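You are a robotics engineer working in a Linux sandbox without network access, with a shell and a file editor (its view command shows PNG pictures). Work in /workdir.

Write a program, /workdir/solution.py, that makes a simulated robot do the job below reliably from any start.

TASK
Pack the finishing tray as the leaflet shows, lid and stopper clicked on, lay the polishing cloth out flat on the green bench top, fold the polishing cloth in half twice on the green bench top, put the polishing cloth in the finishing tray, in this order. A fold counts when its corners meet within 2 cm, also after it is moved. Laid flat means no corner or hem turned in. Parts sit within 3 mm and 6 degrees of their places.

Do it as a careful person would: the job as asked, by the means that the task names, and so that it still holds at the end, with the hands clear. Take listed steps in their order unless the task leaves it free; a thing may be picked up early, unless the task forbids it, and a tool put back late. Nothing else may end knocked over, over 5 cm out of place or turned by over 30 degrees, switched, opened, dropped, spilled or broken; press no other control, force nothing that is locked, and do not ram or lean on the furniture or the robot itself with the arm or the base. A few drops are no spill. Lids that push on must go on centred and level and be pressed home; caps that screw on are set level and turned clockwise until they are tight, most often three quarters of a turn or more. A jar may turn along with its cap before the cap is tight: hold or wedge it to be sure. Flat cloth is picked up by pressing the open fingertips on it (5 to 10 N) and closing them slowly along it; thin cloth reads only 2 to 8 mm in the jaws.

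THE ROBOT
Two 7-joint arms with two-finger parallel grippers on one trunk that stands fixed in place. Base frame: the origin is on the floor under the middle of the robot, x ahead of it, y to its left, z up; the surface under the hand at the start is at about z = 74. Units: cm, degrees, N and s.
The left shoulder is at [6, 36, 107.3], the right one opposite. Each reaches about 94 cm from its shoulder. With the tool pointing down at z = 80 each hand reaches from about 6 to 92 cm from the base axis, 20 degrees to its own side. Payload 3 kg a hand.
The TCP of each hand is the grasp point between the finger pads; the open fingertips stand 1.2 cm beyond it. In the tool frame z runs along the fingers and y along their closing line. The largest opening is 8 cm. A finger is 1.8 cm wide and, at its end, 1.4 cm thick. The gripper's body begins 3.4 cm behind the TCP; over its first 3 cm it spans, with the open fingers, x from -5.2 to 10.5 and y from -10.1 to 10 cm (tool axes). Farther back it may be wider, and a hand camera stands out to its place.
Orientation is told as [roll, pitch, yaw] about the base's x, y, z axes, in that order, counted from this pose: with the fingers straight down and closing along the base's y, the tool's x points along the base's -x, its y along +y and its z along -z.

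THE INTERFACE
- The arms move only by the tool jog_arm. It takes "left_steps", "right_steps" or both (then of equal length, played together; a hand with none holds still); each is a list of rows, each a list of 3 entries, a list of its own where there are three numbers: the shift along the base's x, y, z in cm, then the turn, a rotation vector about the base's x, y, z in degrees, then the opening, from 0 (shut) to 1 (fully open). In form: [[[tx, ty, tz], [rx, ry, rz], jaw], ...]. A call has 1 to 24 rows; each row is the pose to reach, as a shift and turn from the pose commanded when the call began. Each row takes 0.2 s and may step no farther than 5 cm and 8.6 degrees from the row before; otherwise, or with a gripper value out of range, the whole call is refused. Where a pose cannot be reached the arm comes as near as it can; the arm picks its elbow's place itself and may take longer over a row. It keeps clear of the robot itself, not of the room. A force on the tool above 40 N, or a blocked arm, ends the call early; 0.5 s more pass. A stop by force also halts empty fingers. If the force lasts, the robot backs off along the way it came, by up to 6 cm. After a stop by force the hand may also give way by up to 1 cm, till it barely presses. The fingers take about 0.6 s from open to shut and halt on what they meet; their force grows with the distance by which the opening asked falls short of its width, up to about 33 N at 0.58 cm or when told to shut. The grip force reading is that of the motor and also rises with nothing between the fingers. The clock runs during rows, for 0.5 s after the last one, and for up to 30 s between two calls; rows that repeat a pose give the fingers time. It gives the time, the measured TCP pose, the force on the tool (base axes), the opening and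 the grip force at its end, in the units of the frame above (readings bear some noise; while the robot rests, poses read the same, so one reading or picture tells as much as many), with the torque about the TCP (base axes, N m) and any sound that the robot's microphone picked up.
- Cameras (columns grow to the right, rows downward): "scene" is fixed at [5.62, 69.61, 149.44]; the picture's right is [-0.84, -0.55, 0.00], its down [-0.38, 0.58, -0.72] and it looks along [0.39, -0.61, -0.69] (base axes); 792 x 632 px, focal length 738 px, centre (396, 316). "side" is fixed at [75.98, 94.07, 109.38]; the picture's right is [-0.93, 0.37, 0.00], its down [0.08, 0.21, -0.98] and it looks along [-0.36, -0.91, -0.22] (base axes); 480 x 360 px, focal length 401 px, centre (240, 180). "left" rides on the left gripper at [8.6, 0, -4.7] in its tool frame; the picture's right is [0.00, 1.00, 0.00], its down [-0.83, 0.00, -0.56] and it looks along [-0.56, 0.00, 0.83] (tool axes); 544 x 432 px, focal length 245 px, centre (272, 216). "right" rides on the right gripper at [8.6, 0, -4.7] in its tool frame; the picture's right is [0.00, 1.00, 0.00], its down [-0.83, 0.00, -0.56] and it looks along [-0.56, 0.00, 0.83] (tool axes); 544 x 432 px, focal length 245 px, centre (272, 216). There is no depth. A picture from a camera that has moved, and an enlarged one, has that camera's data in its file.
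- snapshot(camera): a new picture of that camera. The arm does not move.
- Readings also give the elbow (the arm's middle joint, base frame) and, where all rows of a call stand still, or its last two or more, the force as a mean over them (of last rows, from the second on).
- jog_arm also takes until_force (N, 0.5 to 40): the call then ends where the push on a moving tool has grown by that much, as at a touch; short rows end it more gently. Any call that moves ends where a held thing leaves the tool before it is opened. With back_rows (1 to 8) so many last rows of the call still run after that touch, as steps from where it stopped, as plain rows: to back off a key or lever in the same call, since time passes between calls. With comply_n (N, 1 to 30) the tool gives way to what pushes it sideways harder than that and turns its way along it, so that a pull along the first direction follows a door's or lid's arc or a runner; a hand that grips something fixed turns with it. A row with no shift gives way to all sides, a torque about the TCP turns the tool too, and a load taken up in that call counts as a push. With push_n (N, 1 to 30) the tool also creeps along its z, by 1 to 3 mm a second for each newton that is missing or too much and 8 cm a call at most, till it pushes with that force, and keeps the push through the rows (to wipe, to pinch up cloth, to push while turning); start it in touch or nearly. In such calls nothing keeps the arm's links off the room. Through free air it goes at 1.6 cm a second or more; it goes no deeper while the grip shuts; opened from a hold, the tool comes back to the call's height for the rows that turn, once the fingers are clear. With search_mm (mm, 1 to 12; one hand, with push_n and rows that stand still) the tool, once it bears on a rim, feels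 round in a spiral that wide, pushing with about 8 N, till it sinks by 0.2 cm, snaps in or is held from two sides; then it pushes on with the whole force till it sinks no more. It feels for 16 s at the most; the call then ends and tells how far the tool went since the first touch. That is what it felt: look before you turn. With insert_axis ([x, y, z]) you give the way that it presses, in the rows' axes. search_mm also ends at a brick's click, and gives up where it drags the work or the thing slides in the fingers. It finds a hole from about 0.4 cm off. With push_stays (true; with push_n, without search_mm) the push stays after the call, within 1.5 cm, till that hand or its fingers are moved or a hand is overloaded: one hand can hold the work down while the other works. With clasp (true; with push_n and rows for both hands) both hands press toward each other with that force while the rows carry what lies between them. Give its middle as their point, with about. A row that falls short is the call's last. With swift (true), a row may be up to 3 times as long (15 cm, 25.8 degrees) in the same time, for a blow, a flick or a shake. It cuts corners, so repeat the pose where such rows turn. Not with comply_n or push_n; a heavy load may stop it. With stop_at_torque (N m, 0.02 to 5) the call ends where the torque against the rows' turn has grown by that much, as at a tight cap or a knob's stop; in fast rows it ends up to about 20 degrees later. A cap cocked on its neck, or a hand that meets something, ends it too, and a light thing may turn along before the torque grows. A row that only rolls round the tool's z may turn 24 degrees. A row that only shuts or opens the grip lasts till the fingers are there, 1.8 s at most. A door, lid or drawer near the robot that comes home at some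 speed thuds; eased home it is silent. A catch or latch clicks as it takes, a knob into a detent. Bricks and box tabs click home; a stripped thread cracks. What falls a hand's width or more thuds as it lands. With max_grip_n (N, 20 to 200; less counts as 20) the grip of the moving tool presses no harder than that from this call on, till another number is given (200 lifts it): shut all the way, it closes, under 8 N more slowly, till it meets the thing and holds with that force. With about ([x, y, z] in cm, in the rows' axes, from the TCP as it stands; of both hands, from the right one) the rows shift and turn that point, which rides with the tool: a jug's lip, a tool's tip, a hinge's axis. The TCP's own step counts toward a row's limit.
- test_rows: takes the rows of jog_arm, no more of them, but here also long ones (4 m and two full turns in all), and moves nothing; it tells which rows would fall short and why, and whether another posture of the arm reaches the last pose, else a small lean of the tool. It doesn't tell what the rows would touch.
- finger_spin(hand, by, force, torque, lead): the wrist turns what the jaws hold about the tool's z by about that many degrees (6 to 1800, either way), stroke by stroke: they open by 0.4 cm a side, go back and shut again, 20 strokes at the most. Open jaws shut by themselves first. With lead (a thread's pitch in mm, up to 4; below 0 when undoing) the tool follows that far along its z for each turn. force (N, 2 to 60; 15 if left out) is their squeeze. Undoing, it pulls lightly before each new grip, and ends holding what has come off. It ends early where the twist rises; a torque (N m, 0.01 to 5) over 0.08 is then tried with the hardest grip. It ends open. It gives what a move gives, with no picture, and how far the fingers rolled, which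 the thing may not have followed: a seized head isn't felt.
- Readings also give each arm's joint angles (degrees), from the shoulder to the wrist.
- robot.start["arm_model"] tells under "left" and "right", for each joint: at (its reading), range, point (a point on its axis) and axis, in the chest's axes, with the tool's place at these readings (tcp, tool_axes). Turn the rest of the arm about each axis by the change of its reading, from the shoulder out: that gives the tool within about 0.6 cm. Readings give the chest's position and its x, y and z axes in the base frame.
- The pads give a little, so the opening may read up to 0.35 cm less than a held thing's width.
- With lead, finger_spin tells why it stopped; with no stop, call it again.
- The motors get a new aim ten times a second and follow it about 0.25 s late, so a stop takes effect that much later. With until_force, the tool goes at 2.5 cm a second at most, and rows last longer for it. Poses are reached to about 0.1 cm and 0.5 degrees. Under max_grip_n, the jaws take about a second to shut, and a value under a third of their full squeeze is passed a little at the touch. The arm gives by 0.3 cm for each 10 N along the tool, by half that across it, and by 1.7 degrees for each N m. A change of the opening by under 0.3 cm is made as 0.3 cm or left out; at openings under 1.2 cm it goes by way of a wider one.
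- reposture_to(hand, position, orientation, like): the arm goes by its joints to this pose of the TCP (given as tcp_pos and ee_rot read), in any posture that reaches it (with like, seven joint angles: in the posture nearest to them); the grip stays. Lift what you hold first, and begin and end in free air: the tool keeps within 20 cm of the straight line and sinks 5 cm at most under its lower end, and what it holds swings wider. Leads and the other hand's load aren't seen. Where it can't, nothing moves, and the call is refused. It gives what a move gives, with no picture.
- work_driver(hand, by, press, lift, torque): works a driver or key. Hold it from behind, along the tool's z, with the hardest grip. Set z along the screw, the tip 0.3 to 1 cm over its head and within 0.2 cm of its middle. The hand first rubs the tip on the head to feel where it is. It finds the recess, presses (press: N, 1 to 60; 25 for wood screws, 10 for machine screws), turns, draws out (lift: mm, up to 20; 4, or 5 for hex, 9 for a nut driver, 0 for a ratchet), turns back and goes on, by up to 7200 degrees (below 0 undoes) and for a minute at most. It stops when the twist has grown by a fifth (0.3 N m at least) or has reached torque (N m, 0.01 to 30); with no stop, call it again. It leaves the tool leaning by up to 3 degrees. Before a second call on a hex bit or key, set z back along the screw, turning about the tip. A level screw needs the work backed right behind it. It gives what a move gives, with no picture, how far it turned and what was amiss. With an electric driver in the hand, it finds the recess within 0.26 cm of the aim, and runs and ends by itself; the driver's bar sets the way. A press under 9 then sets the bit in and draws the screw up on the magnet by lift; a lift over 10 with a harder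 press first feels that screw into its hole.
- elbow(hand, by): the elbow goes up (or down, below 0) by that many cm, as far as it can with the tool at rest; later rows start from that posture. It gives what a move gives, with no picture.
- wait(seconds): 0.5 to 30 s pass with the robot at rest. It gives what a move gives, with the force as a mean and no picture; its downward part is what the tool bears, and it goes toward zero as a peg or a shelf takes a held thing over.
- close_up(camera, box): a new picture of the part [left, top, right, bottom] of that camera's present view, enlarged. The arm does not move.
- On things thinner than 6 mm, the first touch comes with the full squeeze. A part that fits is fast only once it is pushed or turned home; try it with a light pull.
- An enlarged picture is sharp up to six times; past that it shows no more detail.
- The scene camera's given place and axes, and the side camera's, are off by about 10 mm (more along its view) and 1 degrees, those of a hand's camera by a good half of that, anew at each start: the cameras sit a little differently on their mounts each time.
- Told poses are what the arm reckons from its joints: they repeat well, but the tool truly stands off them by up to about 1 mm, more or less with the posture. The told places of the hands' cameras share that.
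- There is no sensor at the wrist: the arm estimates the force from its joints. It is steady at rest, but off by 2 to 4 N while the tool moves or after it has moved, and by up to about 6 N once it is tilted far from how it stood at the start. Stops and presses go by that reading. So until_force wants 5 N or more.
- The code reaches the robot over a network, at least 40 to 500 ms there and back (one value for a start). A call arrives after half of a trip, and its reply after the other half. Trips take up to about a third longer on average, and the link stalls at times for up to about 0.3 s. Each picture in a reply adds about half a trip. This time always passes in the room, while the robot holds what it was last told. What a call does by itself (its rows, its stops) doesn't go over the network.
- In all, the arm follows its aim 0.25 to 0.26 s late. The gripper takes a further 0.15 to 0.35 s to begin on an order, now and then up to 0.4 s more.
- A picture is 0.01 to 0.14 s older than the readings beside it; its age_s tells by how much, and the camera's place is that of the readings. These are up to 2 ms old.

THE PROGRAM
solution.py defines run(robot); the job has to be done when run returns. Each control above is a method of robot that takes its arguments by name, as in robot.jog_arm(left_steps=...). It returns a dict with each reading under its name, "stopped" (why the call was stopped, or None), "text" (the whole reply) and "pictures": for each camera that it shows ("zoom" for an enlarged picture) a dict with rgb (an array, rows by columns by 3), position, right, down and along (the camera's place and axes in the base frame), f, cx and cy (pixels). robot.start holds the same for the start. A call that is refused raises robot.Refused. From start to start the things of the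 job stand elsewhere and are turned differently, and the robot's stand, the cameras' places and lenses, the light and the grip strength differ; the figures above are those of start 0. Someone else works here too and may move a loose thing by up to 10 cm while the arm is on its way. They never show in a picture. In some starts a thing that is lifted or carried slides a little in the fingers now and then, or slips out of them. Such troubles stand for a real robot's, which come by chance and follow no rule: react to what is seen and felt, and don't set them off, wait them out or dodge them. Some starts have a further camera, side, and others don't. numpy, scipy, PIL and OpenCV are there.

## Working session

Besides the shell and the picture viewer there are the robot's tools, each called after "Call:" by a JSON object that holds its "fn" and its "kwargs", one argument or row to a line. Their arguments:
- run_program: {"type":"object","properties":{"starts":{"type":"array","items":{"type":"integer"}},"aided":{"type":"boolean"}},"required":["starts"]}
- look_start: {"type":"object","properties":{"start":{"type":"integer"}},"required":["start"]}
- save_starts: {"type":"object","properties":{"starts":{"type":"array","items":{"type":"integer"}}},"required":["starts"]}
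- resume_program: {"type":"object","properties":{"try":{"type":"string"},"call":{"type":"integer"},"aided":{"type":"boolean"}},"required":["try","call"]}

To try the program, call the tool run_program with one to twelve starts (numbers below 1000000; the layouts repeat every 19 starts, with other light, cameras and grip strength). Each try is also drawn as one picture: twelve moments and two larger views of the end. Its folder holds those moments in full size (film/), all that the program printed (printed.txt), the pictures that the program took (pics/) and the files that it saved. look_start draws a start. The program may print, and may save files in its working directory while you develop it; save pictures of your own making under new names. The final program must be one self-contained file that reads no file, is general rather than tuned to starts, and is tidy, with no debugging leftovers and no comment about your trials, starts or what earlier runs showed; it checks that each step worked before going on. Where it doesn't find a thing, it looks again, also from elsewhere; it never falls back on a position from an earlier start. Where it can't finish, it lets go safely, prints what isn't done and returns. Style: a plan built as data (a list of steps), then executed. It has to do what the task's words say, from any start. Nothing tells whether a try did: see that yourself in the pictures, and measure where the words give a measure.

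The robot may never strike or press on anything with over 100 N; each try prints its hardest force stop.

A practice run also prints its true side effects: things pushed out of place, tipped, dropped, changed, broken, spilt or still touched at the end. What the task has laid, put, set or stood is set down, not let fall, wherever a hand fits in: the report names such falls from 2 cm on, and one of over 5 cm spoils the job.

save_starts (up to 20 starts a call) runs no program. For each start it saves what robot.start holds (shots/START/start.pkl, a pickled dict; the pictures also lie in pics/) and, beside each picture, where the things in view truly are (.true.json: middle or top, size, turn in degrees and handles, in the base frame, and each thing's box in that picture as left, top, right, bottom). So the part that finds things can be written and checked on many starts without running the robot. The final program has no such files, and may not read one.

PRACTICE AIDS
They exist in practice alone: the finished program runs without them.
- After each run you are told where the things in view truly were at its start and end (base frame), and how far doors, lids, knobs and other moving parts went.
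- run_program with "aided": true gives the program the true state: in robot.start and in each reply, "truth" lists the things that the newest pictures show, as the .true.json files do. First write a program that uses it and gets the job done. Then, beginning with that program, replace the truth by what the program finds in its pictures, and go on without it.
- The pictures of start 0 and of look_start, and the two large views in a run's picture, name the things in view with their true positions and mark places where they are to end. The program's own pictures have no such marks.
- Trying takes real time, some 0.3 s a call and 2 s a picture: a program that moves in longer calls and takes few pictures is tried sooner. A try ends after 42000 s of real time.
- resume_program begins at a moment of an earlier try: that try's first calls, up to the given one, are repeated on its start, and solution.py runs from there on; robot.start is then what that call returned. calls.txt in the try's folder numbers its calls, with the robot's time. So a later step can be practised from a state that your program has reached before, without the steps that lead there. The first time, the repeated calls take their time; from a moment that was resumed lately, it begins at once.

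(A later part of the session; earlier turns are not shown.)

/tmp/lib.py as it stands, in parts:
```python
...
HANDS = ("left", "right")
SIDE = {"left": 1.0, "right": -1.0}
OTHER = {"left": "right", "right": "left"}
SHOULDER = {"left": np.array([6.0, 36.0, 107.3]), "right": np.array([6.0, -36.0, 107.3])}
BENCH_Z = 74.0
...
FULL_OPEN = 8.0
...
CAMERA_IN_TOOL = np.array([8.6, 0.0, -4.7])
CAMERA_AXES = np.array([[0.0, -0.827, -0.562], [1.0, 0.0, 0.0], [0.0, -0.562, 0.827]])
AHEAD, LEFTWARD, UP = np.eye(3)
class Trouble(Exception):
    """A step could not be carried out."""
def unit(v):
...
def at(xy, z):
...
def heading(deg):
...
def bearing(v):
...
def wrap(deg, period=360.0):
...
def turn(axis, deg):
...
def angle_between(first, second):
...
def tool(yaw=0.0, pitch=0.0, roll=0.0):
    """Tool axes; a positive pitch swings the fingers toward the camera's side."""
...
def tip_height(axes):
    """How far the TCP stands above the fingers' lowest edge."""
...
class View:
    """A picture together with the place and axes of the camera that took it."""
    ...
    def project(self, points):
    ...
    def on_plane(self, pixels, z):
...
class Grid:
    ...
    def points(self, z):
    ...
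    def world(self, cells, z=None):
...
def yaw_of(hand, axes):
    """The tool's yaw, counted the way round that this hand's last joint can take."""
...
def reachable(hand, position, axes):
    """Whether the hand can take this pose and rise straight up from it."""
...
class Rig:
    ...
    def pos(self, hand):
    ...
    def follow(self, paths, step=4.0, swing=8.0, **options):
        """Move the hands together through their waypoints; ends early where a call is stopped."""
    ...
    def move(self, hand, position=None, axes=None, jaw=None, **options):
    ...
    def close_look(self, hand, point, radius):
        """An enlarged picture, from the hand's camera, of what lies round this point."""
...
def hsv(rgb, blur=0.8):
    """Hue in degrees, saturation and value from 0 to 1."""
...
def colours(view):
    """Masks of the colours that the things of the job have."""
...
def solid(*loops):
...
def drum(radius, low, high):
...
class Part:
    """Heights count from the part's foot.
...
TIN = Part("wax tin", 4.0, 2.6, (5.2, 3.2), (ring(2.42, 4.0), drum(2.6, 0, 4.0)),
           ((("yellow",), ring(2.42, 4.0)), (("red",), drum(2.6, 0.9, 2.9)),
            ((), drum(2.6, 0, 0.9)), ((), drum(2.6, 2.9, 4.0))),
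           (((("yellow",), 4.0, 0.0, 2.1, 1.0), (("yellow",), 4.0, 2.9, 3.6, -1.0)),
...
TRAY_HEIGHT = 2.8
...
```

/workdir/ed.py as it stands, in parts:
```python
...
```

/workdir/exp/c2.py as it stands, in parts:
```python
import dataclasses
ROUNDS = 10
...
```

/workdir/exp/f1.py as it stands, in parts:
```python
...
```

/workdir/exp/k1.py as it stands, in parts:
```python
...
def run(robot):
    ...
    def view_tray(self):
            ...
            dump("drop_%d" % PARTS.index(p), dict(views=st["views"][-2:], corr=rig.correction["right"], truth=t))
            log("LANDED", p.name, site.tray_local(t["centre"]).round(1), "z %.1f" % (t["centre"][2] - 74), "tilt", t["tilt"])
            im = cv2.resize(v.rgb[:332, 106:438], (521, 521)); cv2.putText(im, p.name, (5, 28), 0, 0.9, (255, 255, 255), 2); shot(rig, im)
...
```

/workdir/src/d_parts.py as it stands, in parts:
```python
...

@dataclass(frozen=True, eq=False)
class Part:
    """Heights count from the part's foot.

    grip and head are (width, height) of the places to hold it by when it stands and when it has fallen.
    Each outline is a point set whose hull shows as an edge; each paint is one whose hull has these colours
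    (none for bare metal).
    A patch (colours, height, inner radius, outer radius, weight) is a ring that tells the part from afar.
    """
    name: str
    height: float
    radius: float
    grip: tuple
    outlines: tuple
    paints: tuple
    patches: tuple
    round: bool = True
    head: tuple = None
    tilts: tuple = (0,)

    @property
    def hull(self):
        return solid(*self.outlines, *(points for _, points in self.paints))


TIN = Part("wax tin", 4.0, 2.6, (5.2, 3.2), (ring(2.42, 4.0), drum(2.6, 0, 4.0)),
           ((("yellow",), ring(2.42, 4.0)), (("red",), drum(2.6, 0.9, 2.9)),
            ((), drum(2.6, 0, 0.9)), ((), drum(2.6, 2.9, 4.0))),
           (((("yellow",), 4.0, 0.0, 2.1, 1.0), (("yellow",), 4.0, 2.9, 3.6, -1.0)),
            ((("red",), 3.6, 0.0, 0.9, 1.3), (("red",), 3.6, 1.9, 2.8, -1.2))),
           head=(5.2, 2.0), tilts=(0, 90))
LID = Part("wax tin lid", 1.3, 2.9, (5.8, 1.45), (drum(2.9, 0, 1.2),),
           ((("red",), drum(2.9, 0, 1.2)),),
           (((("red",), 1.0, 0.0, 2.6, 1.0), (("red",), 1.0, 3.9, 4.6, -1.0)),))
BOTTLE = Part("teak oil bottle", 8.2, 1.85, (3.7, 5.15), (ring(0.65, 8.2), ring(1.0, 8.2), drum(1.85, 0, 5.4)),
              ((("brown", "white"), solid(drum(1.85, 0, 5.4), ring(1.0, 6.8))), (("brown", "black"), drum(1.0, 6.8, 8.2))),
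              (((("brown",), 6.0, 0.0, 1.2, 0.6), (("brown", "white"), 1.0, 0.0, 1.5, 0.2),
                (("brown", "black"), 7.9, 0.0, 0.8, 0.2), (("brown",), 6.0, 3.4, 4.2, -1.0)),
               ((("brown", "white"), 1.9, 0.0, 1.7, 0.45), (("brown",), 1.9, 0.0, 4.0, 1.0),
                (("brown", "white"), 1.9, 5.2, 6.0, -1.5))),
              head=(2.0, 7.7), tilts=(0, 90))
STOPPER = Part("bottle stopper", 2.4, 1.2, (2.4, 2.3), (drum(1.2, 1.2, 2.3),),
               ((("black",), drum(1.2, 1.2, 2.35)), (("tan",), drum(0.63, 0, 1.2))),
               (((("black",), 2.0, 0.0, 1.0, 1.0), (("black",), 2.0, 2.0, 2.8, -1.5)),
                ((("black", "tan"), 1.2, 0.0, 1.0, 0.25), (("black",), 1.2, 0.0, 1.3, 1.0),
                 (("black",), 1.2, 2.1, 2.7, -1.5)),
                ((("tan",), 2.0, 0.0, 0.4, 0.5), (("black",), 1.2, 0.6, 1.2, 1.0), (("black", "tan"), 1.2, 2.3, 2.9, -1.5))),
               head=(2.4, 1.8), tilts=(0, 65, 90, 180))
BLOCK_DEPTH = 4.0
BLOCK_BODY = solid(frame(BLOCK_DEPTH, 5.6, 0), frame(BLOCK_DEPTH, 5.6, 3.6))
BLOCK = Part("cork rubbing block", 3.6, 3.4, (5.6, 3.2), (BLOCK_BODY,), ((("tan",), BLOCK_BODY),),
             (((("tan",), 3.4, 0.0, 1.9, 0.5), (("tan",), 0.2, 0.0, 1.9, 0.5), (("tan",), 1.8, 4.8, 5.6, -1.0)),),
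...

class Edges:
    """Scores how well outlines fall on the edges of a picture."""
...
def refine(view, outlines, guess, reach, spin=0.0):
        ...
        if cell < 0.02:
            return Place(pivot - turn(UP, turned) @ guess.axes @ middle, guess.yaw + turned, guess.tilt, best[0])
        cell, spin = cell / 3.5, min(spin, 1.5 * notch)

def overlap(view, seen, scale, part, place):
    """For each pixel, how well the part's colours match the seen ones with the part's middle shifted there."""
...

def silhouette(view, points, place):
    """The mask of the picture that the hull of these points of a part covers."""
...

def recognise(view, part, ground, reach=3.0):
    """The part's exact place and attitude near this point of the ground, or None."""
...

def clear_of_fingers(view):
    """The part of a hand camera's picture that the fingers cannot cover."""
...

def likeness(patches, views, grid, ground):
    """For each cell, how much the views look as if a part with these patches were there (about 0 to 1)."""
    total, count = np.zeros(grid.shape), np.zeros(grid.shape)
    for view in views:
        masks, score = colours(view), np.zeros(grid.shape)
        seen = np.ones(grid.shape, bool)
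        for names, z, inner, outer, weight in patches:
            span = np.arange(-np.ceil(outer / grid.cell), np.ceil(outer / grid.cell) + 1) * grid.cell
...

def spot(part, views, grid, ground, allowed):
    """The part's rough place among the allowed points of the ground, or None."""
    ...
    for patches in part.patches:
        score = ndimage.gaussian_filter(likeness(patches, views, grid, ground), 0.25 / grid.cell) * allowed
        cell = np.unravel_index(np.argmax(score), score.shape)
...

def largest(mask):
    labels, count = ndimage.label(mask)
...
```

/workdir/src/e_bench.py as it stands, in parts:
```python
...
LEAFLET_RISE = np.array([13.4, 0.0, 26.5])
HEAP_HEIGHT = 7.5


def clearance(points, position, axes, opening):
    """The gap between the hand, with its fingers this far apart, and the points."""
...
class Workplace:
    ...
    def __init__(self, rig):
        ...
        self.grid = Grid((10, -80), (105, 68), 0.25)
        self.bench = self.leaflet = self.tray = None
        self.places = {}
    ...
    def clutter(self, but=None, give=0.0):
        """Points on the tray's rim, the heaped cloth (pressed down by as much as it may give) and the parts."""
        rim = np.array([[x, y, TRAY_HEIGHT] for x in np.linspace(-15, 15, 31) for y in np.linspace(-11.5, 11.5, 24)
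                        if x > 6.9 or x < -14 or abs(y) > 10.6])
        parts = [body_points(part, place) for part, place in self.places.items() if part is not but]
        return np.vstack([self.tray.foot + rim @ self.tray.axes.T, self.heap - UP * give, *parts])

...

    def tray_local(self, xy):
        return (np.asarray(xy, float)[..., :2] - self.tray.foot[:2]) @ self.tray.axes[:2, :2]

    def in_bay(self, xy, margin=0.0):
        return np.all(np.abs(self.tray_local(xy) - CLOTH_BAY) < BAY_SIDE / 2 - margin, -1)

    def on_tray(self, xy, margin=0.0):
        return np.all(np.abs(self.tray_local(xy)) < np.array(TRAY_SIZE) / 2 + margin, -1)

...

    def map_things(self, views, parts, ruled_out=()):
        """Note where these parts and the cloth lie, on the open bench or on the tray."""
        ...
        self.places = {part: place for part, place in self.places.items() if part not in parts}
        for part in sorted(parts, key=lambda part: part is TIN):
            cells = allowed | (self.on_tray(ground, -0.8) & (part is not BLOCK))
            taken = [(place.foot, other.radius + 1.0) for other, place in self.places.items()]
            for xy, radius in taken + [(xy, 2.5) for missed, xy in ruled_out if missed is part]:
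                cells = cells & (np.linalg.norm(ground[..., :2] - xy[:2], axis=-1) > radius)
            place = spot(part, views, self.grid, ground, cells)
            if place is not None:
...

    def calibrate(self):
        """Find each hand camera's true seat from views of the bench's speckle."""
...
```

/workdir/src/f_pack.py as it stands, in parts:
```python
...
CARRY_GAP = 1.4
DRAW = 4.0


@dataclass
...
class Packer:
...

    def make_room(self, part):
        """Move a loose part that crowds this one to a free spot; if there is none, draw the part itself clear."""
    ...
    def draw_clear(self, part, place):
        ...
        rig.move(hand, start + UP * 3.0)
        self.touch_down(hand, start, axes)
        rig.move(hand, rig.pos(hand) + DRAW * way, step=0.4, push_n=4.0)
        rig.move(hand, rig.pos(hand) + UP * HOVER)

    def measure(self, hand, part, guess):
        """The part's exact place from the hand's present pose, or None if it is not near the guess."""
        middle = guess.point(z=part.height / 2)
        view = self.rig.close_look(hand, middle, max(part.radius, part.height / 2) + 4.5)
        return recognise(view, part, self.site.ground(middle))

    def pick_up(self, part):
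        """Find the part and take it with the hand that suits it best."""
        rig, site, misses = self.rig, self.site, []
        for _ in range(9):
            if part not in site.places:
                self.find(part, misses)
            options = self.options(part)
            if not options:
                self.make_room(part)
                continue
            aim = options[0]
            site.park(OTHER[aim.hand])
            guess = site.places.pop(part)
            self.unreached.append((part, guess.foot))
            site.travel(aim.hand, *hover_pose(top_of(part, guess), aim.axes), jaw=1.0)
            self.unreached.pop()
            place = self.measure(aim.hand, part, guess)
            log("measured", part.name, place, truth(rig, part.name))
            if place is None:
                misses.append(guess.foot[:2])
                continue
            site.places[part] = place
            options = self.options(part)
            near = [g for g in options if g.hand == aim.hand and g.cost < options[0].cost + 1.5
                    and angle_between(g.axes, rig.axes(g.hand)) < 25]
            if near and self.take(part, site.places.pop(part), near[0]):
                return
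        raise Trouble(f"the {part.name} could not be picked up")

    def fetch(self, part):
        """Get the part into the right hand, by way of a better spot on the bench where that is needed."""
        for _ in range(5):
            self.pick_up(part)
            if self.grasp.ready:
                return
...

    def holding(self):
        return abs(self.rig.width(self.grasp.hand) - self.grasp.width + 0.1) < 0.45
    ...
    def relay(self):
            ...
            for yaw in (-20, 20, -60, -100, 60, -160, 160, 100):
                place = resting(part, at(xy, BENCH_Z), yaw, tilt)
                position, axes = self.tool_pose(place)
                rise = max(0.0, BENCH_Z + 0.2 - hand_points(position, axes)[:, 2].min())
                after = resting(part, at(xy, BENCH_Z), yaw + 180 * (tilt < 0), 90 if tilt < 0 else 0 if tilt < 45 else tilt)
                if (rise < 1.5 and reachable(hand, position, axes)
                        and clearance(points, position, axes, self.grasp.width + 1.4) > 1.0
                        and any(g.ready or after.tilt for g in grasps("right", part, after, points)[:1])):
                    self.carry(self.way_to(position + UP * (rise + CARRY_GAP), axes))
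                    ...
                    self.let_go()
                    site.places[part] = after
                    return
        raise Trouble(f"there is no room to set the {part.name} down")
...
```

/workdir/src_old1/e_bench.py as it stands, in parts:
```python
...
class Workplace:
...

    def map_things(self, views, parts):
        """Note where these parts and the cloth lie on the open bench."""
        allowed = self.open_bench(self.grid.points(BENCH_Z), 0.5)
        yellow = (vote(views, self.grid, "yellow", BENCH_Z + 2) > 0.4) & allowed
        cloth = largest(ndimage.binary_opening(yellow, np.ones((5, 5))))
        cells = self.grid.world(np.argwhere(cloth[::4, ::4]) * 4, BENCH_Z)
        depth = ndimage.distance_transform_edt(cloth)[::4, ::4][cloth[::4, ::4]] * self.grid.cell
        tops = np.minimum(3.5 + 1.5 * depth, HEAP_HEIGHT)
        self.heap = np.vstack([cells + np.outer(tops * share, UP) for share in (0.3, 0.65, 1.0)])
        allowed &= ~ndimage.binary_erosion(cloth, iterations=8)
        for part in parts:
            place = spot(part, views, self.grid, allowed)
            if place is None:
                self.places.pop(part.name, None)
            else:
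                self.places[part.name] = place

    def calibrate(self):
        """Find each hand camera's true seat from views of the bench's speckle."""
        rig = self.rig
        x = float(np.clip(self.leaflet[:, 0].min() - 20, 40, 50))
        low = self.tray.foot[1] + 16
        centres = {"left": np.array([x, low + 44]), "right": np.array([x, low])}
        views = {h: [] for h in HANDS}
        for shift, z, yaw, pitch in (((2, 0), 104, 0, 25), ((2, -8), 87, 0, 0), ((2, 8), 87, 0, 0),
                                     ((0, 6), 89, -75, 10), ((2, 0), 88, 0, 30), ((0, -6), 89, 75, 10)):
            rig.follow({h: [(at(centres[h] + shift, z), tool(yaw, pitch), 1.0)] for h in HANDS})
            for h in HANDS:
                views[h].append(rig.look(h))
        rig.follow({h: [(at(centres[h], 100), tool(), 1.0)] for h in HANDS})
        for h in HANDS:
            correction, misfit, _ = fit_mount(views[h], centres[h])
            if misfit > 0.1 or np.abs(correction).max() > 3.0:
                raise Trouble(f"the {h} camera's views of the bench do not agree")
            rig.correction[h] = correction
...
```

```bash
cd /workdir && for r in runs/181_*; do echo $r $(grep -E "^LANDED" $r/log.txt | sed -E 's/LANDED //; s/wax tin lid/lid/; s/wax tin/tin/; s/teak oil //; s/bottle stopper/stopper/; s/cork rubbing //' | tr '\n' ';'); done; ls runs/181_start33/pics | tail -5; grep -h "^view_tray" runs/181_*/log.txt | awk 'NR%14==1'
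```

```text
runs/181_start20 tin [ 8.8 26.9] z 2.0 tilt 0;lid [11.8 29.5] z 0.6 tilt 0;bottle [10.1 -4.1] z 4.6 tilt 90;block [-3.2 19.7] z 1.8 tilt 0;
runs/181_start22 tin [13.4 15.8] z 2.0 tilt 0;lid [13.8 12.3] z 2.3 tilt 37;bottle [3.5 0.8] z 4.7 tilt 0;stopper [-7.5 7.6] z 1.8 tilt 0;block [0.5 1.1] z 2.4 tilt 0;
runs/181_start24 tin [12.7 24.9] z 2.0 tilt 0;lid [ 8.4 22.4] z 0.6 tilt 0;bottle [ 0.5 -0.7] z 2.5 tilt 90;block [ 0.1 19.5] z 1.8 tilt 0;
runs/181_start25 tin [ 7. 25.1] z 2.0 tilt 0;lid [ 9. 12.8] z 2.5 tilt 45;bottle [2.8 3.4] z 4.7 tilt 0;stopper [ 38.5 -12.5] z 1.2 tilt 90;block [-4. 18.9] z 1.8 tilt 0;
runs/181_start27 tin [10.3 18.3] z 2.0 tilt 0;lid [ 5. 12.5] z 2.6 tilt 50;bottle [-0.9 8.6] z 4.7 tilt 0;stopper [ 0.4 12.7] z 1.2 tilt 180;block [-2.4 2.1] z 2.4 tilt 0;
runs/181_start29 tin [10.1 11.4] z 4.8 tilt 0;lid [14.6 20.5] z 0.6 tilt 0;block [ 0.2 15. ] z 2.0 tilt 90;
runs/181_start31 tin [11.2 8.4] z 4.1 tilt 26;lid [15.8 22.9] z 0.6 tilt 0;bottle [ 3.3 19.7] z 4.1 tilt 0;stopper [15.5 19.8] z 1.2 tilt 180;block [-6.6 50.3] z 1.8 tilt 0;
runs/181_start33 tin [13.5 20.5] z 2.0 tilt 0;lid [ 6.5 30. ] z 0.6 tilt 0;bottle [0.2 3.9] z 4.7 tilt 0;stopper [13.6 26.4] z 1.0 tilt 61;block [11.1 -7.7] z 3.0 tilt 0;
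393_right.png
395_right.json
395_right.png
396_zoom.json
396_zoom.png
view_tray [ 41.97 -43.09  74.  ] 0.0 0.53
view_tray [ 52.01 -37.97  74.  ] -0.2 0.53
view_tray [ 52.   -38.03  74.  ] -0.1 0.48
view_tray [ 51.7  -38.06  74.  ] -1.5 0.48
view_tray [ 42.02 -37.99  74.  ] -0.0 0.46
view_tray [ 47.03 -47.97  74.  ] -0.0 0.47
view_tray [ 41.85 -37.97  74.  ] -0.2 0.48
view_tray [ 37.   -48.02  74.  ] -0.1 0.48
view_tray [ 37.29 -47.64  74.  ] 0.3 0.46
view_tray [ 56.94 -43.38  74.  ] 0.4 0.41
```

```bash
cd /workdir && cat > /tmp/e.py <<'E'
from ed import *
# ---- parts
sub('d_','''    grip and head are (width, height) of the places to hold it by when it stands and when it has fallen.
''','''    grip is (width, height) of the place to hold it by when it stands, and holds are those for when it has fallen.
    tilts are those in which it can rest on a level top; from lean it falls back on to its foot.
''')
sub('d_','''    round: bool = True
    head: tuple = None
    tilts: tuple = (0,)
''','''    holds: tuple
    round: bool = True
    tilts: tuple = (0, 90)
    lean: float = 0
''')
sub('d_','head=(5.2, 2.0), tilts=(0, 90))','holds=((5.2, 2.0),), tilts=(0, 90, 180), lean=35)')
sub('d_','(("red",), 1.0, 3.9, 4.6, -1.0)),))','(("red",), 1.0, 3.9, 4.6, -1.0)),),\n           holds=((5.8, 0.6),), lean=35)')
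sub('d_','head=(2.0, 7.7), tilts=(0, 90))','holds=((2.0, 7.7), (3.7, 3.4)))')
sub('d_','head=(2.4, 1.8), tilts','holds=((2.4, 1.8),), tilts')
sub('d_','(("tan",), drum(0.63, 0, 1.2))','(("cork",), drum(0.63, 0, 1.2))')
sub('d_','((("black", "tan"), 1.2, 0.0','((("black", "cork"), 1.2, 0.0')
sub('d_','(("black", "tan"), 1.2, 2.3','(("black", "cork"), 1.2, 2.3')
between('d_','BLOCK = Part(','PARTS =','''BLOCK = Part("cork rubbing block", 3.6, 3.4, (5.6, 3.2), (BLOCK_BODY,), ((("cork",), BLOCK_BODY),),
             (((("cork",), 3.4, 0.0, 1.9, 0.5), (("cork",), 0.2, 0.0, 1.9, 0.5), (("cork",), 1.8, 4.8, 5.6, -1.0)),),
             holds=((5.6, 1.8),), round=False, lean=25)
''')
between('d_','@dataclass\nclass Place','class Edges','''@dataclass
class Place:
    """Where a thing is: the middle of its foot, its turn, its tilt toward that way, and its spin about its own axis."""
    foot: np.ndarray
    yaw: float = 0.0
    tilt: float = 0.0
    spin: float = 0.0
    score: float = 0.0

    @property
    def axes(self):
        return turn(UP, self.yaw) @ turn(LEFTWARD, self.tilt) @ turn(UP, self.spin)

    def point(self, xy=(0.0, 0.0), z=0.0):
        return self.foot + self.axes @ at(xy, z)

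    def local(self, xy):
        return (np.asarray(xy, float)[..., :2] - self.foot[:2]) @ self.axes[:2, :2]


def middle_of(part, place):
    return place.point(z=part.height / 2)


def top_of(part, place):
    return at(middle_of(part, place), place.foot[2] + (part.hull @ place.axes[2]).max())


def ground_of(part, place):
    return at(middle_of(part, place), place.foot[2] + (part.hull @ place.axes[2]).min())


def resting(part, ground, *attitude):
    """The place of the part when it rests with its middle over this point."""
    return Place(ground - ground_of(part, Place(np.zeros(3), *attitude)), *attitude)


def attitudes(part, tilts):
    """(yaw, tilt, spin) for the ways in which the part can lie at these tilts."""
    upright = [(0, 0)] if part.round else [(yaw, 0) for yaw in range(0, 180, 10)]
    fallen = list(product(range(0, 360, 15), (0,) if part.round else (0, 90)))
    return [(yaw, tilt, spin) for tilt in tilts for yaw, spin in (fallen if tilt % 180 else upright)]


def over_tray(tray, xy, margin=0.0):
    return np.all(np.abs(tray.local(xy)) < np.array(TRAY_SIZE) / 2 + margin, -1)


def part_colours(view, tray):
    """The colour masks, with cork told from the tray's paler wood."""
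    masks, (_, sat, val) = colours(view), hsv(view.rgb, 1.5)
    pixels = np.moveaxis(np.indices(sat.shape)[::-1], 0, -1)
    wood = masks["tan"] & np.any([over_tray(tray, view.on_plane(pixels, BENCH_Z + z), 0.3) for z in (0, TRAY_HEIGHT)], 0)
    if wood.any():
        wood &= (sat < min(np.median(sat[wood]), 0.44) + 0.05) | (val < 0.4 * np.median(val[wood]))
    return {**masks, "cork": masks["tan"] & ~wood}


''')
sub('d_','''            return Place(pivot - turn(UP, turned) @ guess.axes @ middle, guess.yaw + turned, guess.tilt, best[0])''',
'''            return replace(guess, foot=pivot - turn(UP, turned) @ guess.axes @ middle, yaw=guess.yaw + turned, score=best[0])''')
sub('a_','import dataclass','import dataclass, replace')
between('d_','def overlap(','def silhouette','''class Paintwork:
    """Scores how well a part's paints fall on the colours of a picture."""

    def __init__(self, view, masks, part, near):
        self.view, self.part = view, part
        self.scale = min(1.0, 9 * np.linalg.norm(view.pos - near) / view.f)
        self.seen = [cv2.resize(np.any([masks[n] for n in names], 0).astype(np.float32), None, fx=self.scale, fy=self.scale,
                                interpolation=cv2.INTER_AREA) for names, _ in part.paints if names]

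    def pattern(self, place):
        """A small picture of the part in this place, centred on its middle, with its paints numbered from 1."""
        view, paints = self.view, self.part.paints
        middle = view.project(middle_of(self.part, place))
        hulls = [(view.project(place.foot + points @ place.axes.T) - middle) * self.scale for _, points in paints]
        half = int(np.abs(solid(*hulls)).max()) + 7
        eye = (view.pos - place.foot) @ place.axes[:, 2]
        labels = np.zeros((2 * half + 1,) * 2, np.uint8)
        for k in np.argsort([-abs(points[:, 2].mean() - eye) for _, points in paints]):
            corners = cv2.convexHull(np.round(16 * (hulls[k] + half)).astype(np.int32))
            cv2.fillConvexPoly(labels, corners, int(k) + 1 if paints[k][0] else 0, shift=4)
        return labels

    def score(self, place, shifts):
        """The overlap, from 0 to 1, for each of these shifts of the part."""
        labels = self.pattern(place)
        near = ndimage.binary_dilation(labels, iterations=6)
        common = stray = 0.0
        for k, layer in enumerate(self.seen, 1):
            elsewhere = near & ((labels == 0) | (self.part is STOPPER) & (labels != k))
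            common = common + cv2.filter2D(layer, -1, np.float32(labels == k), borderType=cv2.BORDER_CONSTANT)
            stray = stray + cv2.filter2D(layer, -1, np.float32(elsewhere), borderType=cv2.BORDER_CONSTANT)
        pixels = (self.view.project(middle_of(self.part, place) + shifts) + 0.5) * self.scale - 0.5
        return ndimage.map_coordinates(common / (np.count_nonzero(labels) + stray + 1), pixels.T[::-1], order=1)


''')
between('d_','def recognise(','def clear_of_fingers','''def recognise(pictures, part, ground, ways, rises=(0.0,)):
    """The place near this point, in one of these attitudes and raised by one of these heights, that suits the pictures best."""
    near = ground
    for reach, cell in ((3.0, 0.2), (1.0, 0.08)):
        span, found = np.arange(-reach, reach + 0.01, cell), []
        shifts = np.stack(np.meshgrid(span, span, ground[2] - near[2] + np.array(rises)), -1).reshape(-1, 3)
        for attitude in ways:
            place = resting(part, near, *attitude)
            scores = np.mean([picture.score(place, shifts) for picture in pictures], 0)
            found.append(replace(place, foot=place.foot + shifts[scores.argmax()], score=scores.max()))
        found.sort(key=lambda place: -place.score)
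        near, ways = ground_of(part, found[0]), [(place.yaw, place.tilt, place.spin) for place in found[:30]]
    return found[0]


''')
sub('d_','def likeness(patches, views, grid, ground):','def likeness(patches, views, colourings, grid, ground):')
sub('d_','''    for view in views:
        masks, score = colours(view), np.zeros(grid.shape)
        seen = np.ones(grid.shape, bool)
''','''    for view, masks in zip(views, colourings):
        score, seen = np.zeros(grid.shape), np.ones(grid.shape, bool)
''')
sub('d_','def spot(part, views, grid, ground, allowed):','def spot(part, views, colourings, grid, ground, allowed):')
sub('d_','likeness(patches, views, grid, ground), 0.25','likeness(patches, views, colourings, grid, ground), 0.25')
# ---- bench
sub('e_','''        rim = np.array([[x, y, TRAY_HEIGHT] for x in np.linspace(-15, 15, 31) for y in np.linspace(-11.5, 11.5, 24)
                        if x > 6.9 or x < -14 or abs(y) > 10.6])
''','')
sub('e_','self.tray.foot + rim @','self.tray.foot + TRAY_RIM @')
sub('e_','HEAP_HEIGHT = 7.5\n','''HEAP_HEIGHT = 7.5
TRAY_RIM = np.array([[x, y, TRAY_HEIGHT] for x in (-15, *np.linspace(-14.2, 15, 31)) for y in (-11.5, 11.5, *np.linspace(-10.7, 10.7, 23))
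                     if x > 7.1 or x < -14.1 or abs(y) > 10.6])
''')
between('e_','    def tray_local','    def in_bay','')
sub('e_','return np.all(np.abs(self.tray_local(xy)) < np.array(TRAY_SIZE) / 2 + margin, -1)','return over_tray(self.tray, xy, margin)')
sub('e_','self.tray_local(','self.tray.local(',0)
sub('e_','''        for part in sorted(parts, key=lambda part: part is TIN):
            cells = allowed | (self.on_tray(ground, -0.8) & (part is not BLOCK))
''','''        colourings = [part_colours(view, self.tray) for view in views]
        for part in sorted(parts, key=lambda part: part is TIN):
            cells = allowed | self.on_tray(ground, 0.5)
''')
sub('e_','spot(part, views, self.grid','spot(part, views, colourings, self.grid')
# ---- packing
between('f_','@dataclass\nclass Grasp','    def make_room','''@dataclass
class Grasp:
    """A way to take a part, the tilt to set it down in, and how many such moves it then needs before it can be packed."""
    cost: float
    hand: str
    position: np.ndarray
    axes: np.ndarray
    width: float
    tilt: float
    relays: int


def hover_pose(top, axes):
    """A pose from which the camera sees this point well, clear of the fingers and what they hold."""
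    return at(top[:2] - STAND_OFF * unit(axes[:2, 0]), max(top[2] + HOVER, 85.5)), axes


def righted(part, tilt, pitch, sense, height):
    """The tilt nearest to upright in which the hand can set down a part that it holds at this pitch and height."""
    lowest = -50 if height > 7 else -27
    for aim in (260,) if tilt == 180 else (0, part.lean):
        if lowest <= pitch - sense * (tilt - aim) <= 55:
            return aim
    return tilt


def settled(tilt):
    """The tilt into which a part falls when it is let go."""
    return 90 * round(wrap(tilt) / 91)


def grips(hand, part, place):
    """(yaw, pitch, position, width, tilt to set down in) for each way in which the fingers fit the part as it is."""
    if not part.round:
        yaws = place.yaw + np.arange(0, 360, 90)
    elif place.tilt % 180:
        yaws = place.yaw + np.arange(0, 360, 15)
    else:
        yaws = bearing(place.foot - SHOULDER[hand]) + np.arange(-170, 171, 10)
    floor = ground_of(part, place)[2]
    for yaw in yaws:
        closing = tool(yaw)[:, 1] @ place.axes
        span = np.ptp(part.hull @ closing)
        sense = np.sign(heading(yaw) @ heading(place.yaw)) if place.tilt % 180 else 1
        if place.tilt == 0:
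            for pitch in (0, 15, -15, 30, -30, 45):
                position = place.foot + UP * (part.grip[1] + np.sin(np.radians(abs(pitch))))
                yield yaw, pitch, position, round(span, 1), 0
            continue
        endwise = abs(closing[2]) > 0.89 and span < 6
        holds = part.holds if abs(closing[2]) < 0.18 else [(span, part.height / 2)] * int(endwise)
        for (width, height), pitch in product(holds, (0, 15, -10, -25, ERECTING_PITCH)):
            axes = tool(yaw, pitch)
            position = place.point(z=height) - 0.55 * axes[:, 2]
            position[2] = max(position[2], floor + tip_height(axes) + 0.2)
            tilt = place.tilt if endwise else righted(part, place.tilt, pitch, sense, height)
            yield yaw, pitch, position, width if part.round else span, tilt


def grasps(hand, part, place, obstacles):
    """The hand's possible grasps of the part, best first."""
    top, floor, found = top_of(part, place), ground_of(part, place)[2], []
    obstacles = obstacles[np.linalg.norm(obstacles[:, :2] - top[:2], axis=1) < 30]
    toward = bearing(top - SHOULDER[hand])
    measurable = hand == "right" and place.tilt in part.tilts and floor < BENCH_Z + BAY_FLOOR + 0.1
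    for yaw, pitch, position, width, tilt in grips(hand, part, place):
        axes = tool(yaw, pitch)
        hover = hover_pose(top, axes)
        if not (reachable(hand, position, axes) and reachable(hand, *hover)
                and hand_points(position, axes)[:, 2].min() > min(floor, BENCH_Z + BAY_FLOOR)):
            continue
        gap = min(clearance(obstacles, position, axes, width + 2.0), clearance(obstacles, *hover, FULL_OPEN))
        if gap > 0.1:
            erecting = pitch == ERECTING_PITCH and yaw == place.yaw and place.tilt % 180
            ready = measurable and (pitch == place.tilt == 0 and width == part.grip[0] or part is STOPPER and erecting)
            relays = 0 if ready else 1 + abs(settled(tilt)) // 90
            awkward = abs(wrap(yaw - 0.7 * toward)) / 60 + abs(pitch) / (30 if place.tilt else 10)
            crossing = max(0, -SIDE[hand] * toward - 62) / 2
            found.append(Grasp(awkward + crossing + 3 * max(0, 2.0 - gap) + 3 * relays, hand, position, axes, width, tilt, relays))
    return sorted(found, key=lambda grasp: grasp.cost)


class Packer:
    """Moves the kit's parts from the bench into the tray."""

    def __init__(self, site):
        self.site, self.rig = site, site.rig
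        self.packed, self.failed, self.tried, self.clicked = [], [], set(), set()
        self.part = self.grasp = self.offset = self.attitude = self.spin = self.imprint = None

    def paintwork(self, hand, part, middle):
        view = self.rig.close_look(hand, middle, max(part.radius, part.height / 2) + 4.5)
        return Paintwork(view, part_colours(view, self.site.tray), part, middle)

    def look_round(self, part, middle):
        """Close pictures of this point from up to three sides."""
        site, hand = self.site, "left" if middle[1] > 5 else "right"
        obstacles, outlooks, pictures = site.obstacles(), [], []
        nearest = KDTree(obstacles).query
        for swivel, pitch in product(range(-120, 121, 30), (30, 10, -10)):
            axes = tool(bearing(middle - SHOULDER[hand]) + swivel, pitch)
            sight = axes @ CAMERA_AXES[:, 2]
            position = middle - 23 * sight - axes @ CAMERA_IN_TOOL
            if reachable(hand, position, axes) and clearance(obstacles, position, axes, FULL_OPEN) > 1.5:
                free = min(nearest(middle - np.outer(np.arange(1, 20), sight))[0].min(), 3.0)
                outlooks.append((free + pitch / 30 - abs(swivel) / 100, sight, position, axes))
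        site.park(OTHER[hand])
        while outlooks and len(pictures) < 3:
            _, sight, position, axes = max(outlooks, key=lambda outlook: outlook[0])
            site.travel(hand, position, axes, jaw=1.0)
            pictures.append(self.paintwork(hand, part, middle))
            outlooks = [outlook for outlook in outlooks if outlook[1] @ sight < 0.93]
        return pictures

    def examine(self, part, ground):
        """How the part lies or leans near this point of the ground, or None if it is not there."""
        pictures = self.look_round(part, ground + UP * min(part.radius, part.height / 2))
        if not pictures:
            return None
        leaning = recognise(pictures, part, at(ground, BENCH_Z), attitudes(part, range(0, max(part.tilts) + 1, 15)), RISES)
        lying = recognise(pictures, part, self.site.ground(middle_of(part, leaning)), attitudes(part, part.tilts))
        place = leaning if leaning.score > lying.score + 0.04 else lying
        log("examined", part.name, lying, leaning, truth(self.rig, part.name))
        return place if place.score > 0.4 else None

    def find(self, part):
        """Look over the bench and the tray, from one place after another, and examine what looks like the part."""
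        site, ruled_out = self.site, []
        for look in (site.overview, lambda: [site.view_tray()], partial(site.overview, 17, 104), partial(site.overview, 38, 106)):
            views = look()
            if len(views) > 1:
                site.map_things(views, [other for other in PARTS if other not in self.packed])
            site.places.pop(part, None)
            for _ in range(3):
                guess = site.spot(part, views, ruled_out)
                if guess is None:
                    break
                place = self.examine(part, guess.foot)
                if place is not None:
                    site.places[part] = place
                    return
                ruled_out.append(guess.foot)
        raise Trouble(f"the {part.name} is not in sight")

    def options(self, part):
        """The possible grasps, best and least tried first; if there are none, those that brush the top of the heaped cloth."""
        def cost(grasp):
            tried = [g for g in self.failed if g.hand == grasp.hand and np.linalg.norm(g.position - grasp.position) < 3]
            return grasp.cost + sum(1 + (angle_between(g.axes, grasp.axes) < 25) for g in tried)

        site = self.site
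        for give in (0.0, 2.5):
            obstacles = site.obstacles(part, give)
            found = [grasp for h in HANDS for grasp in grasps(h, part, site.places[part], obstacles)]
            if found:
                break
        return sorted((replace(grasp, cost=cost(grasp)) for grasp in found), key=lambda grasp: grasp.cost)

''')
sub('f_','DRAW = 4.0\n','DRAW = 4.0\nRISES = np.arange(0.0, 6.0, 0.3)\n')
sub('f_','''        self.touch_down(hand, start, axes)
        rig.move(hand, rig.pos(hand) + DRAW * way, step=0.4, push_n=4.0)''','''        self.touch_down(hand, start + middle_of(part, place) - top_of(part, place), axes)
        rig.move(hand, rig.pos(hand) + DRAW * way, step=0.25, push_n=4.0)''')
between('f_','    def measure(','    def holding','''    def measure(self, hand, part, guess):
        """The part's exact place from the hand's present pose, or None if it does not lie so near the guess."""
        picture = self.paintwork(hand, part, middle_of(part, guess))
        ways = attitudes(part, [0]) if guess.tilt == 0 else [(guess.yaw, guess.tilt, guess.spin)]
        rough = recognise([picture], part, ground_of(part, guess), ways)
        outlines = part.outlines + tuple(points for _, points in part.paints[1:2] if guess.tilt)
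        exact = refine(picture.view, outlines, rough, 0.6, 0.0 if part.round and guess.tilt % 180 == 0 else 12.0)
        log("measured", part.name, round(rough.score, 2), exact, truth(self.rig, part.name))
        return exact if rough.score > 0.4 and exact.score > 0.15 else None

    def pick_up(self, part):
        """Find the part and take it with the hand that suits it best."""
        site, self.failed = self.site, self.failed[-6:]
        for _ in range(9):
            if part not in site.places:
                self.find(part)
            options = self.options(part)
            if not options:
                self.make_room(part)
                continue
            aim, guess = options[0], site.places.pop(part)
            site.park(OTHER[aim.hand])
            self.failed.append(aim)
            site.travel(aim.hand, *hover_pose(top_of(part, guess), aim.axes), jaw=1.0)
            self.failed.pop()
            place = self.measure(aim.hand, part, guess)
            if place is None:
                self.failed.append(aim)
                continue
            site.places[part] = place
            options = self.options(part)
            near = [g for g in options if g.hand == aim.hand and g.cost < options[0].cost + 1.5
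                    and angle_between(g.axes, aim.axes) < 25]
            if near and self.take(part, site.places.pop(part), near[0]):
                return
            self.failed.append(aim)
        raise Trouble(f"the {part.name} could not be picked up")

    def fetch(self, part):
        """Get the part into the right hand, by way of a better spot on the bench where that is needed."""
        for _ in range(5):
            self.pick_up(part)
            if not self.grasp.relays:
                return
            self.relay()
        raise Trouble(f"the {part.name} could not be stood up")

    def take(self, part, place, grasp):
        """Close the fingers on the part; False if it has been moved meanwhile or was missed."""
        rig, hand = self.rig, grasp.hand
        log("take", part.name, hand, round(yaw_of(hand, grasp.axes)), grasp.axes[:, 2].round(2), grasp.width, grasp.tilt, grasp.relays, round(grasp.cost, 1))
        opening = min(1.0, (grasp.width + 2.0) / FULL_OPEN)
        above = at(grasp.position, top_of(part, place)[2] + tip_height(grasp.axes) + 1.5)
        rig.follow({hand: [(at(above, rig.pos(hand)[2]), grasp.axes, opening), (above, None, None)]}, step=3.0)
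        view = rig.close_look(hand, middle_of(part, place), max(part.radius, part.height / 2) + 3.0)
        again = refine(view, part.outlines, place, 0.7)
        there = again.score > 0.13 and np.linalg.norm(again.foot - place.foot) < 0.45
        log("again", round(again.score, 2), (again.foot - place.foot).round(2), round(painted_share(view, part, place), 2))
        if there or grasp.relays and painted_share(view, part, place) > 0.5:
            rig.move(hand, grasp.position, grasp.axes, step=0.5, until_force=9.0)
        if np.linalg.norm(rig.pos(hand) - grasp.position) < (0.6 if grasp.relays else 0.3):
            rig.follow({hand: [(None, None, (grasp.width + 0.3) / FULL_OPEN), (None, None, 0.0)]})
            axes = rig.axes(hand)
            yaw = yaw_of(hand, axes)
            quarters = round(wrap(place.yaw - yaw) / 90) if place.tilt % 180 else int(grasp.width != part.grip[0])
            self.part, self.grasp, self.spin = part, grasp, place.spin
            self.attitude = axes.T @ replace(place, yaw=yaw + 90 * quarters).axes
            self.offset = (middle_of(part, place) - rig.pos(hand)) @ axes * [1, 0, 1] - self.attitude[:, 2] * part.height / 2
            if grasp.relays and rig.width(hand) > 1.0:
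                grasp.width = rig.width(hand) + 0.1
            if self.holding():
                view = rig.look(hand)
                inside = silhouette(view, part.hull, place)
                self.imprint = inside, edge_grain(view)[inside]
                in_hand(self, "taken")
                return True
            rig.move(hand, jaw=opening)
        self.part = None
        rig.move(hand, above + UP * HOVER)
        return False

''')
sub('f_','''                place = resting(part, at(xy, BENCH_Z), yaw, tilt)
                position, axes = self.tool_pose(place)
''','''                position, axes = self.tool_pose(resting(part, at(xy, BENCH_Z), yaw, tilt, self.spin))
''')
sub('f_','''                after = resting(part, at(xy, BENCH_Z), yaw + 180 * (tilt < 0), 90 if tilt < 0 else 0 if tilt < 45 else tilt)
''','''                after = resting(part, at(xy, BENCH_Z), yaw + 180 * (settled(tilt) < 0), abs(settled(tilt)), self.spin)
''')
sub('f_','''any(g.ready or after.tilt for g in grasps("right", part, after, points)[:1])):''','''any(g.relays <= after.tilt // 90 for g in grasps("right", part, after, points)[:1])):''')
sub('f_','''                    site.places[part] = after
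''','''                    if tilt == 0 and part is not STOPPER:
                        site.places[part] = after
''')
# spot as a method
between('e_','    def map_things','    def calibrate','''    def map_things(self, views, parts):
        """Note where the cloth and these parts lie."""
        allowed = self.open_bench(self.grid.points(BENCH_Z), 0.5)
        yellow = (vote(views, self.grid, "yellow", BENCH_Z + 2) > 0.4) & allowed
        cloth = largest(ndimage.binary_opening(yellow, np.ones((5, 5))))
        cells = self.grid.world(np.argwhere(cloth[::4, ::4]) * 4, BENCH_Z)
        depth = ndimage.distance_transform_edt(cloth)[::4, ::4][cloth[::4, ::4]] * self.grid.cell
        tops = np.minimum(3.5 + 1.5 * depth, HEAP_HEIGHT)
        self.heap = np.vstack([cells + np.outer(tops * share, UP) for share in (0.3, 0.65, 1.0)])
        self.covered = ndimage.binary_erosion(cloth, iterations=8)
        self.places = {part: place for part, place in self.places.items() if part not in parts}
        for part in sorted(parts, key=lambda part: part is TIN):
            place = self.spot(part, views)
            if place is not None:
                self.places[part] = place

    def spot(self, part, views, ruled_out=()):
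        """The part's rough place on the open bench or on the tray, or None."""
        ground = self.ground(self.grid.points(BENCH_Z))
        allowed = self.open_bench(ground, 3.0) | self.open_bench(ground, 0.5) & (ground[..., 0] < self.leaflet[:, 0].max() + 2)
        allowed = allowed & ~(self.covered & (part is TIN)) | self.on_tray(ground, 0.5)
        taken = [(middle_of(other, place), other.radius + 1.0) for other, place in self.places.items()]
        for xy, radius in taken + [(xy, 2.5) for xy in ruled_out]:
            allowed &= np.linalg.norm(ground[..., :2] - xy[:2], axis=-1) > radius
        colourings = [part_colours(view, self.tray) for view in views]
        best = Place(None, score=0.5)
        for patches in part.patches:
            score = ndimage.gaussian_filter(likeness(patches, views, colourings, self.grid, ground), 1.0) * allowed
            cell = np.unravel_index(np.argmax(score), score.shape)
            if best.score < min(score[cell] - 0.1 * (best.foot is not None), 0.65):
                best = Place(ground[cell], score=score[cell])
        return None if best.foot is None else best

''')
between('d_','def spot(','def largest','')
sub('e_','self.bench = self.leaflet = self.tray = None','self.bench = self.leaflet = self.tray = self.covered = None')
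E
PYTHONPATH=. python3 /tmp/e.py; grep -n "tray_local\|map_things\|\.ready\|Place(" src/*.py | grep -v "^src/d_" | cut -c1-170; grep -n tray_local exp/k1.py exp/f1.py exp/common.py exp/c2.py | cut -c1-60
```

```text
src/e_bench.py:194:    def map_things(self, views, parts):
src/e_bench.py:219:        best = Place(None, score=0.5)
src/e_bench.py:224:                best = Place(ground[cell], score=score[cell])
src/e_bench.py:257:        self.map_things(views, PARTS)
src/f_pack.py:144:                site.map_things(views, [other for other in PARTS if other not in self.packed])
src/f_pack.py:387:            return Place(self.site.places[base].foot + UP * rise, self.site.tray.yaw)
src/f_pack.py:389:        return Place(tray.point(POCKETS[part], POCKET_FLOOR), tray.yaw + (0.0 if part.round else 90.0))
exp/k1.py:15:            log("LANDED", p.name, site.tray_loc
exp/k1.py:41:            log("RESULT", p.name, "FAIL" if lef
```

```bash
cd /workdir && sed -i 's/site.tray_local(/site.tray.local(/g' exp/k1.py && ls runs/181_start33/ | tr '\n' ' '; ls runs/181_start33/pics | grep png | head -30 | tr '\n' ' '; head -c 600 runs/181_start33/printed.txt; ls shots | tr '\n' ' '; python3 -c "
import json; d=json.load(open('/workdir/runs/181_start33/pics/396_zoom.json')); print(d)"
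```

```text
calls.txt drop_0.pkl drop_1.pkl drop_2.pkl drop_3.pkl drop_4.pkl film film.png log.txt pics printed.txt shot_01.png shot_02.png shot_03.png shot_04.png shot_05.png site.pkl solution.py 000_left.png 000_right.png 000_scene.png 000_side.png 002_left.png 003_right.png 005_left.png 006_right.png 009_left.png 010_right.png 012_left.png 013_right.png 015_left.png 017_right.png 019_left.png 020_right.png 023_left.png 024_right.png 026_left.png 027_right.png 032_left.png 033_right.png 036_left.png 037_right.png 041_right.png 044_right.png 045_zoom.png 048_zoom.png 050_zoom.png 054_right.png ['ok', 'ok', 'ok', 'FAIL', 'ok']
0 1 10 11 12 13 14 15 16 17 18 2 3 4 5 6 7 8 9 {'position': [63.54, -50.87, 92.53], 'right': [-0.0072, 1.0, -0.0014], 'down': [0.827, 0.0068, 0.5622], 'along': [0.5622, 0.0028, -0.827], 'f': 449.8, 'cx': 274.8, 'cy': 360.3, 'age_s': 0.086}
```

```bash
cd /workdir && cat > survey_t.py <<'E'
from dev import *
import time
class R: pass
def load_site(r):
    S=pickle.load(open(r+'/site.pkl','rb')); site=Workplace(R()); site.bench,site.leaflet,site.tray=S['bench'],S['leaflet'],Place(*S['tray']); return S,site
if __name__=='__main__':
  for r in sorted(glob.glob('runs/179_*')+glob.glob('runs/181_*')):
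    S,site=load_site(r); n=int(r.split('start')[1])%19
    fs=[f for f in sorted(glob.glob(r+'/pics/*.png')) if int(os.path.basename(f)[:3])<=S['n'] and len(os.path.basename(f).split('_')[0])==3][-4:]
    views=[View(loadpic(f),S['corr'][f.split('_')[-1][:-4]],S['gain'][f.split('_')[-1][:-4]]) for f in fs]
    T={}
    for f in glob.glob('shots/%d/pics/*.true.json'%n):
        d=json.load(open(f)); d=d if isinstance(d,list) else d.get('things',d)
        for t in d:
            if 'centre' in t: T[t['name']]=np.array(t['centre'])
    t0=time.time(); site.map_things(views,PARTS)
    print(r[5:], ' | '.join('%.1f %.2f'%(np.linalg.norm(site.places[p].foot[:2]-T[p.name][:2]),site.places[p].score) if p in site.places else 'NONE' for p in PARTS), '%.0fs'%(time.time()-t0))
E
python3 survey_t.py
```

```text
Traceback (most recent call last):
  File "/workdir/survey_t.py", line 10, in <module>
    views=[View(loadpic(f),S['corr'][f.split('_')[-1][:-4]],S['gain'][f.split('_')[-1][:-4]]) for f in fs]
                           ~~~~~~~~~^^^^^^^^^^^^^^^^^^^^^^^
KeyError: 'zoom'
```

```bash
cd /workdir && sed -i "s/if int(os.path.basename(f)\[:3\])<=S\['n'\] and len(os.path.basename(f).split('_')\[0\])==3\]\[-4:\]/if os.path.basename(f)[3:] in ('_left.png','_right.png')][18:22]/" survey_t.py && python3 survey_t.py
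```

```text
179_start10 0.1 0.97 | 0.1 0.99 | 0.4 0.89 | 0.1 0.81 | 0.3 0.99 2s
179_start11 0.0 0.96 | 0.1 0.99 | 0.6 0.87 | 0.3 0.83 | 0.2 0.99 2sTraceback (most recent call last):
  File "/workdir/survey_t.py", line 8, in <module>
    S,site=load_site(r); n=int(r.split('start')[1])%19
           ~~~~~~~~~^^^
  File "/workdir/survey_t.py", line 5, in load_site
    S=pickle.load(open(r+'/site.pkl','rb')); site=Workplace(R()); site.bench,site.leaflet,site.tray=S['bench'],S['leaflet'],Place(*S['tray']); return S,site
                  ~~~~^^^^^^^^^^^^^^^^^^^^
FileNotFoundError: [Errno 2] No such file or directory: 'runs/179_start12/site.pkl'
```

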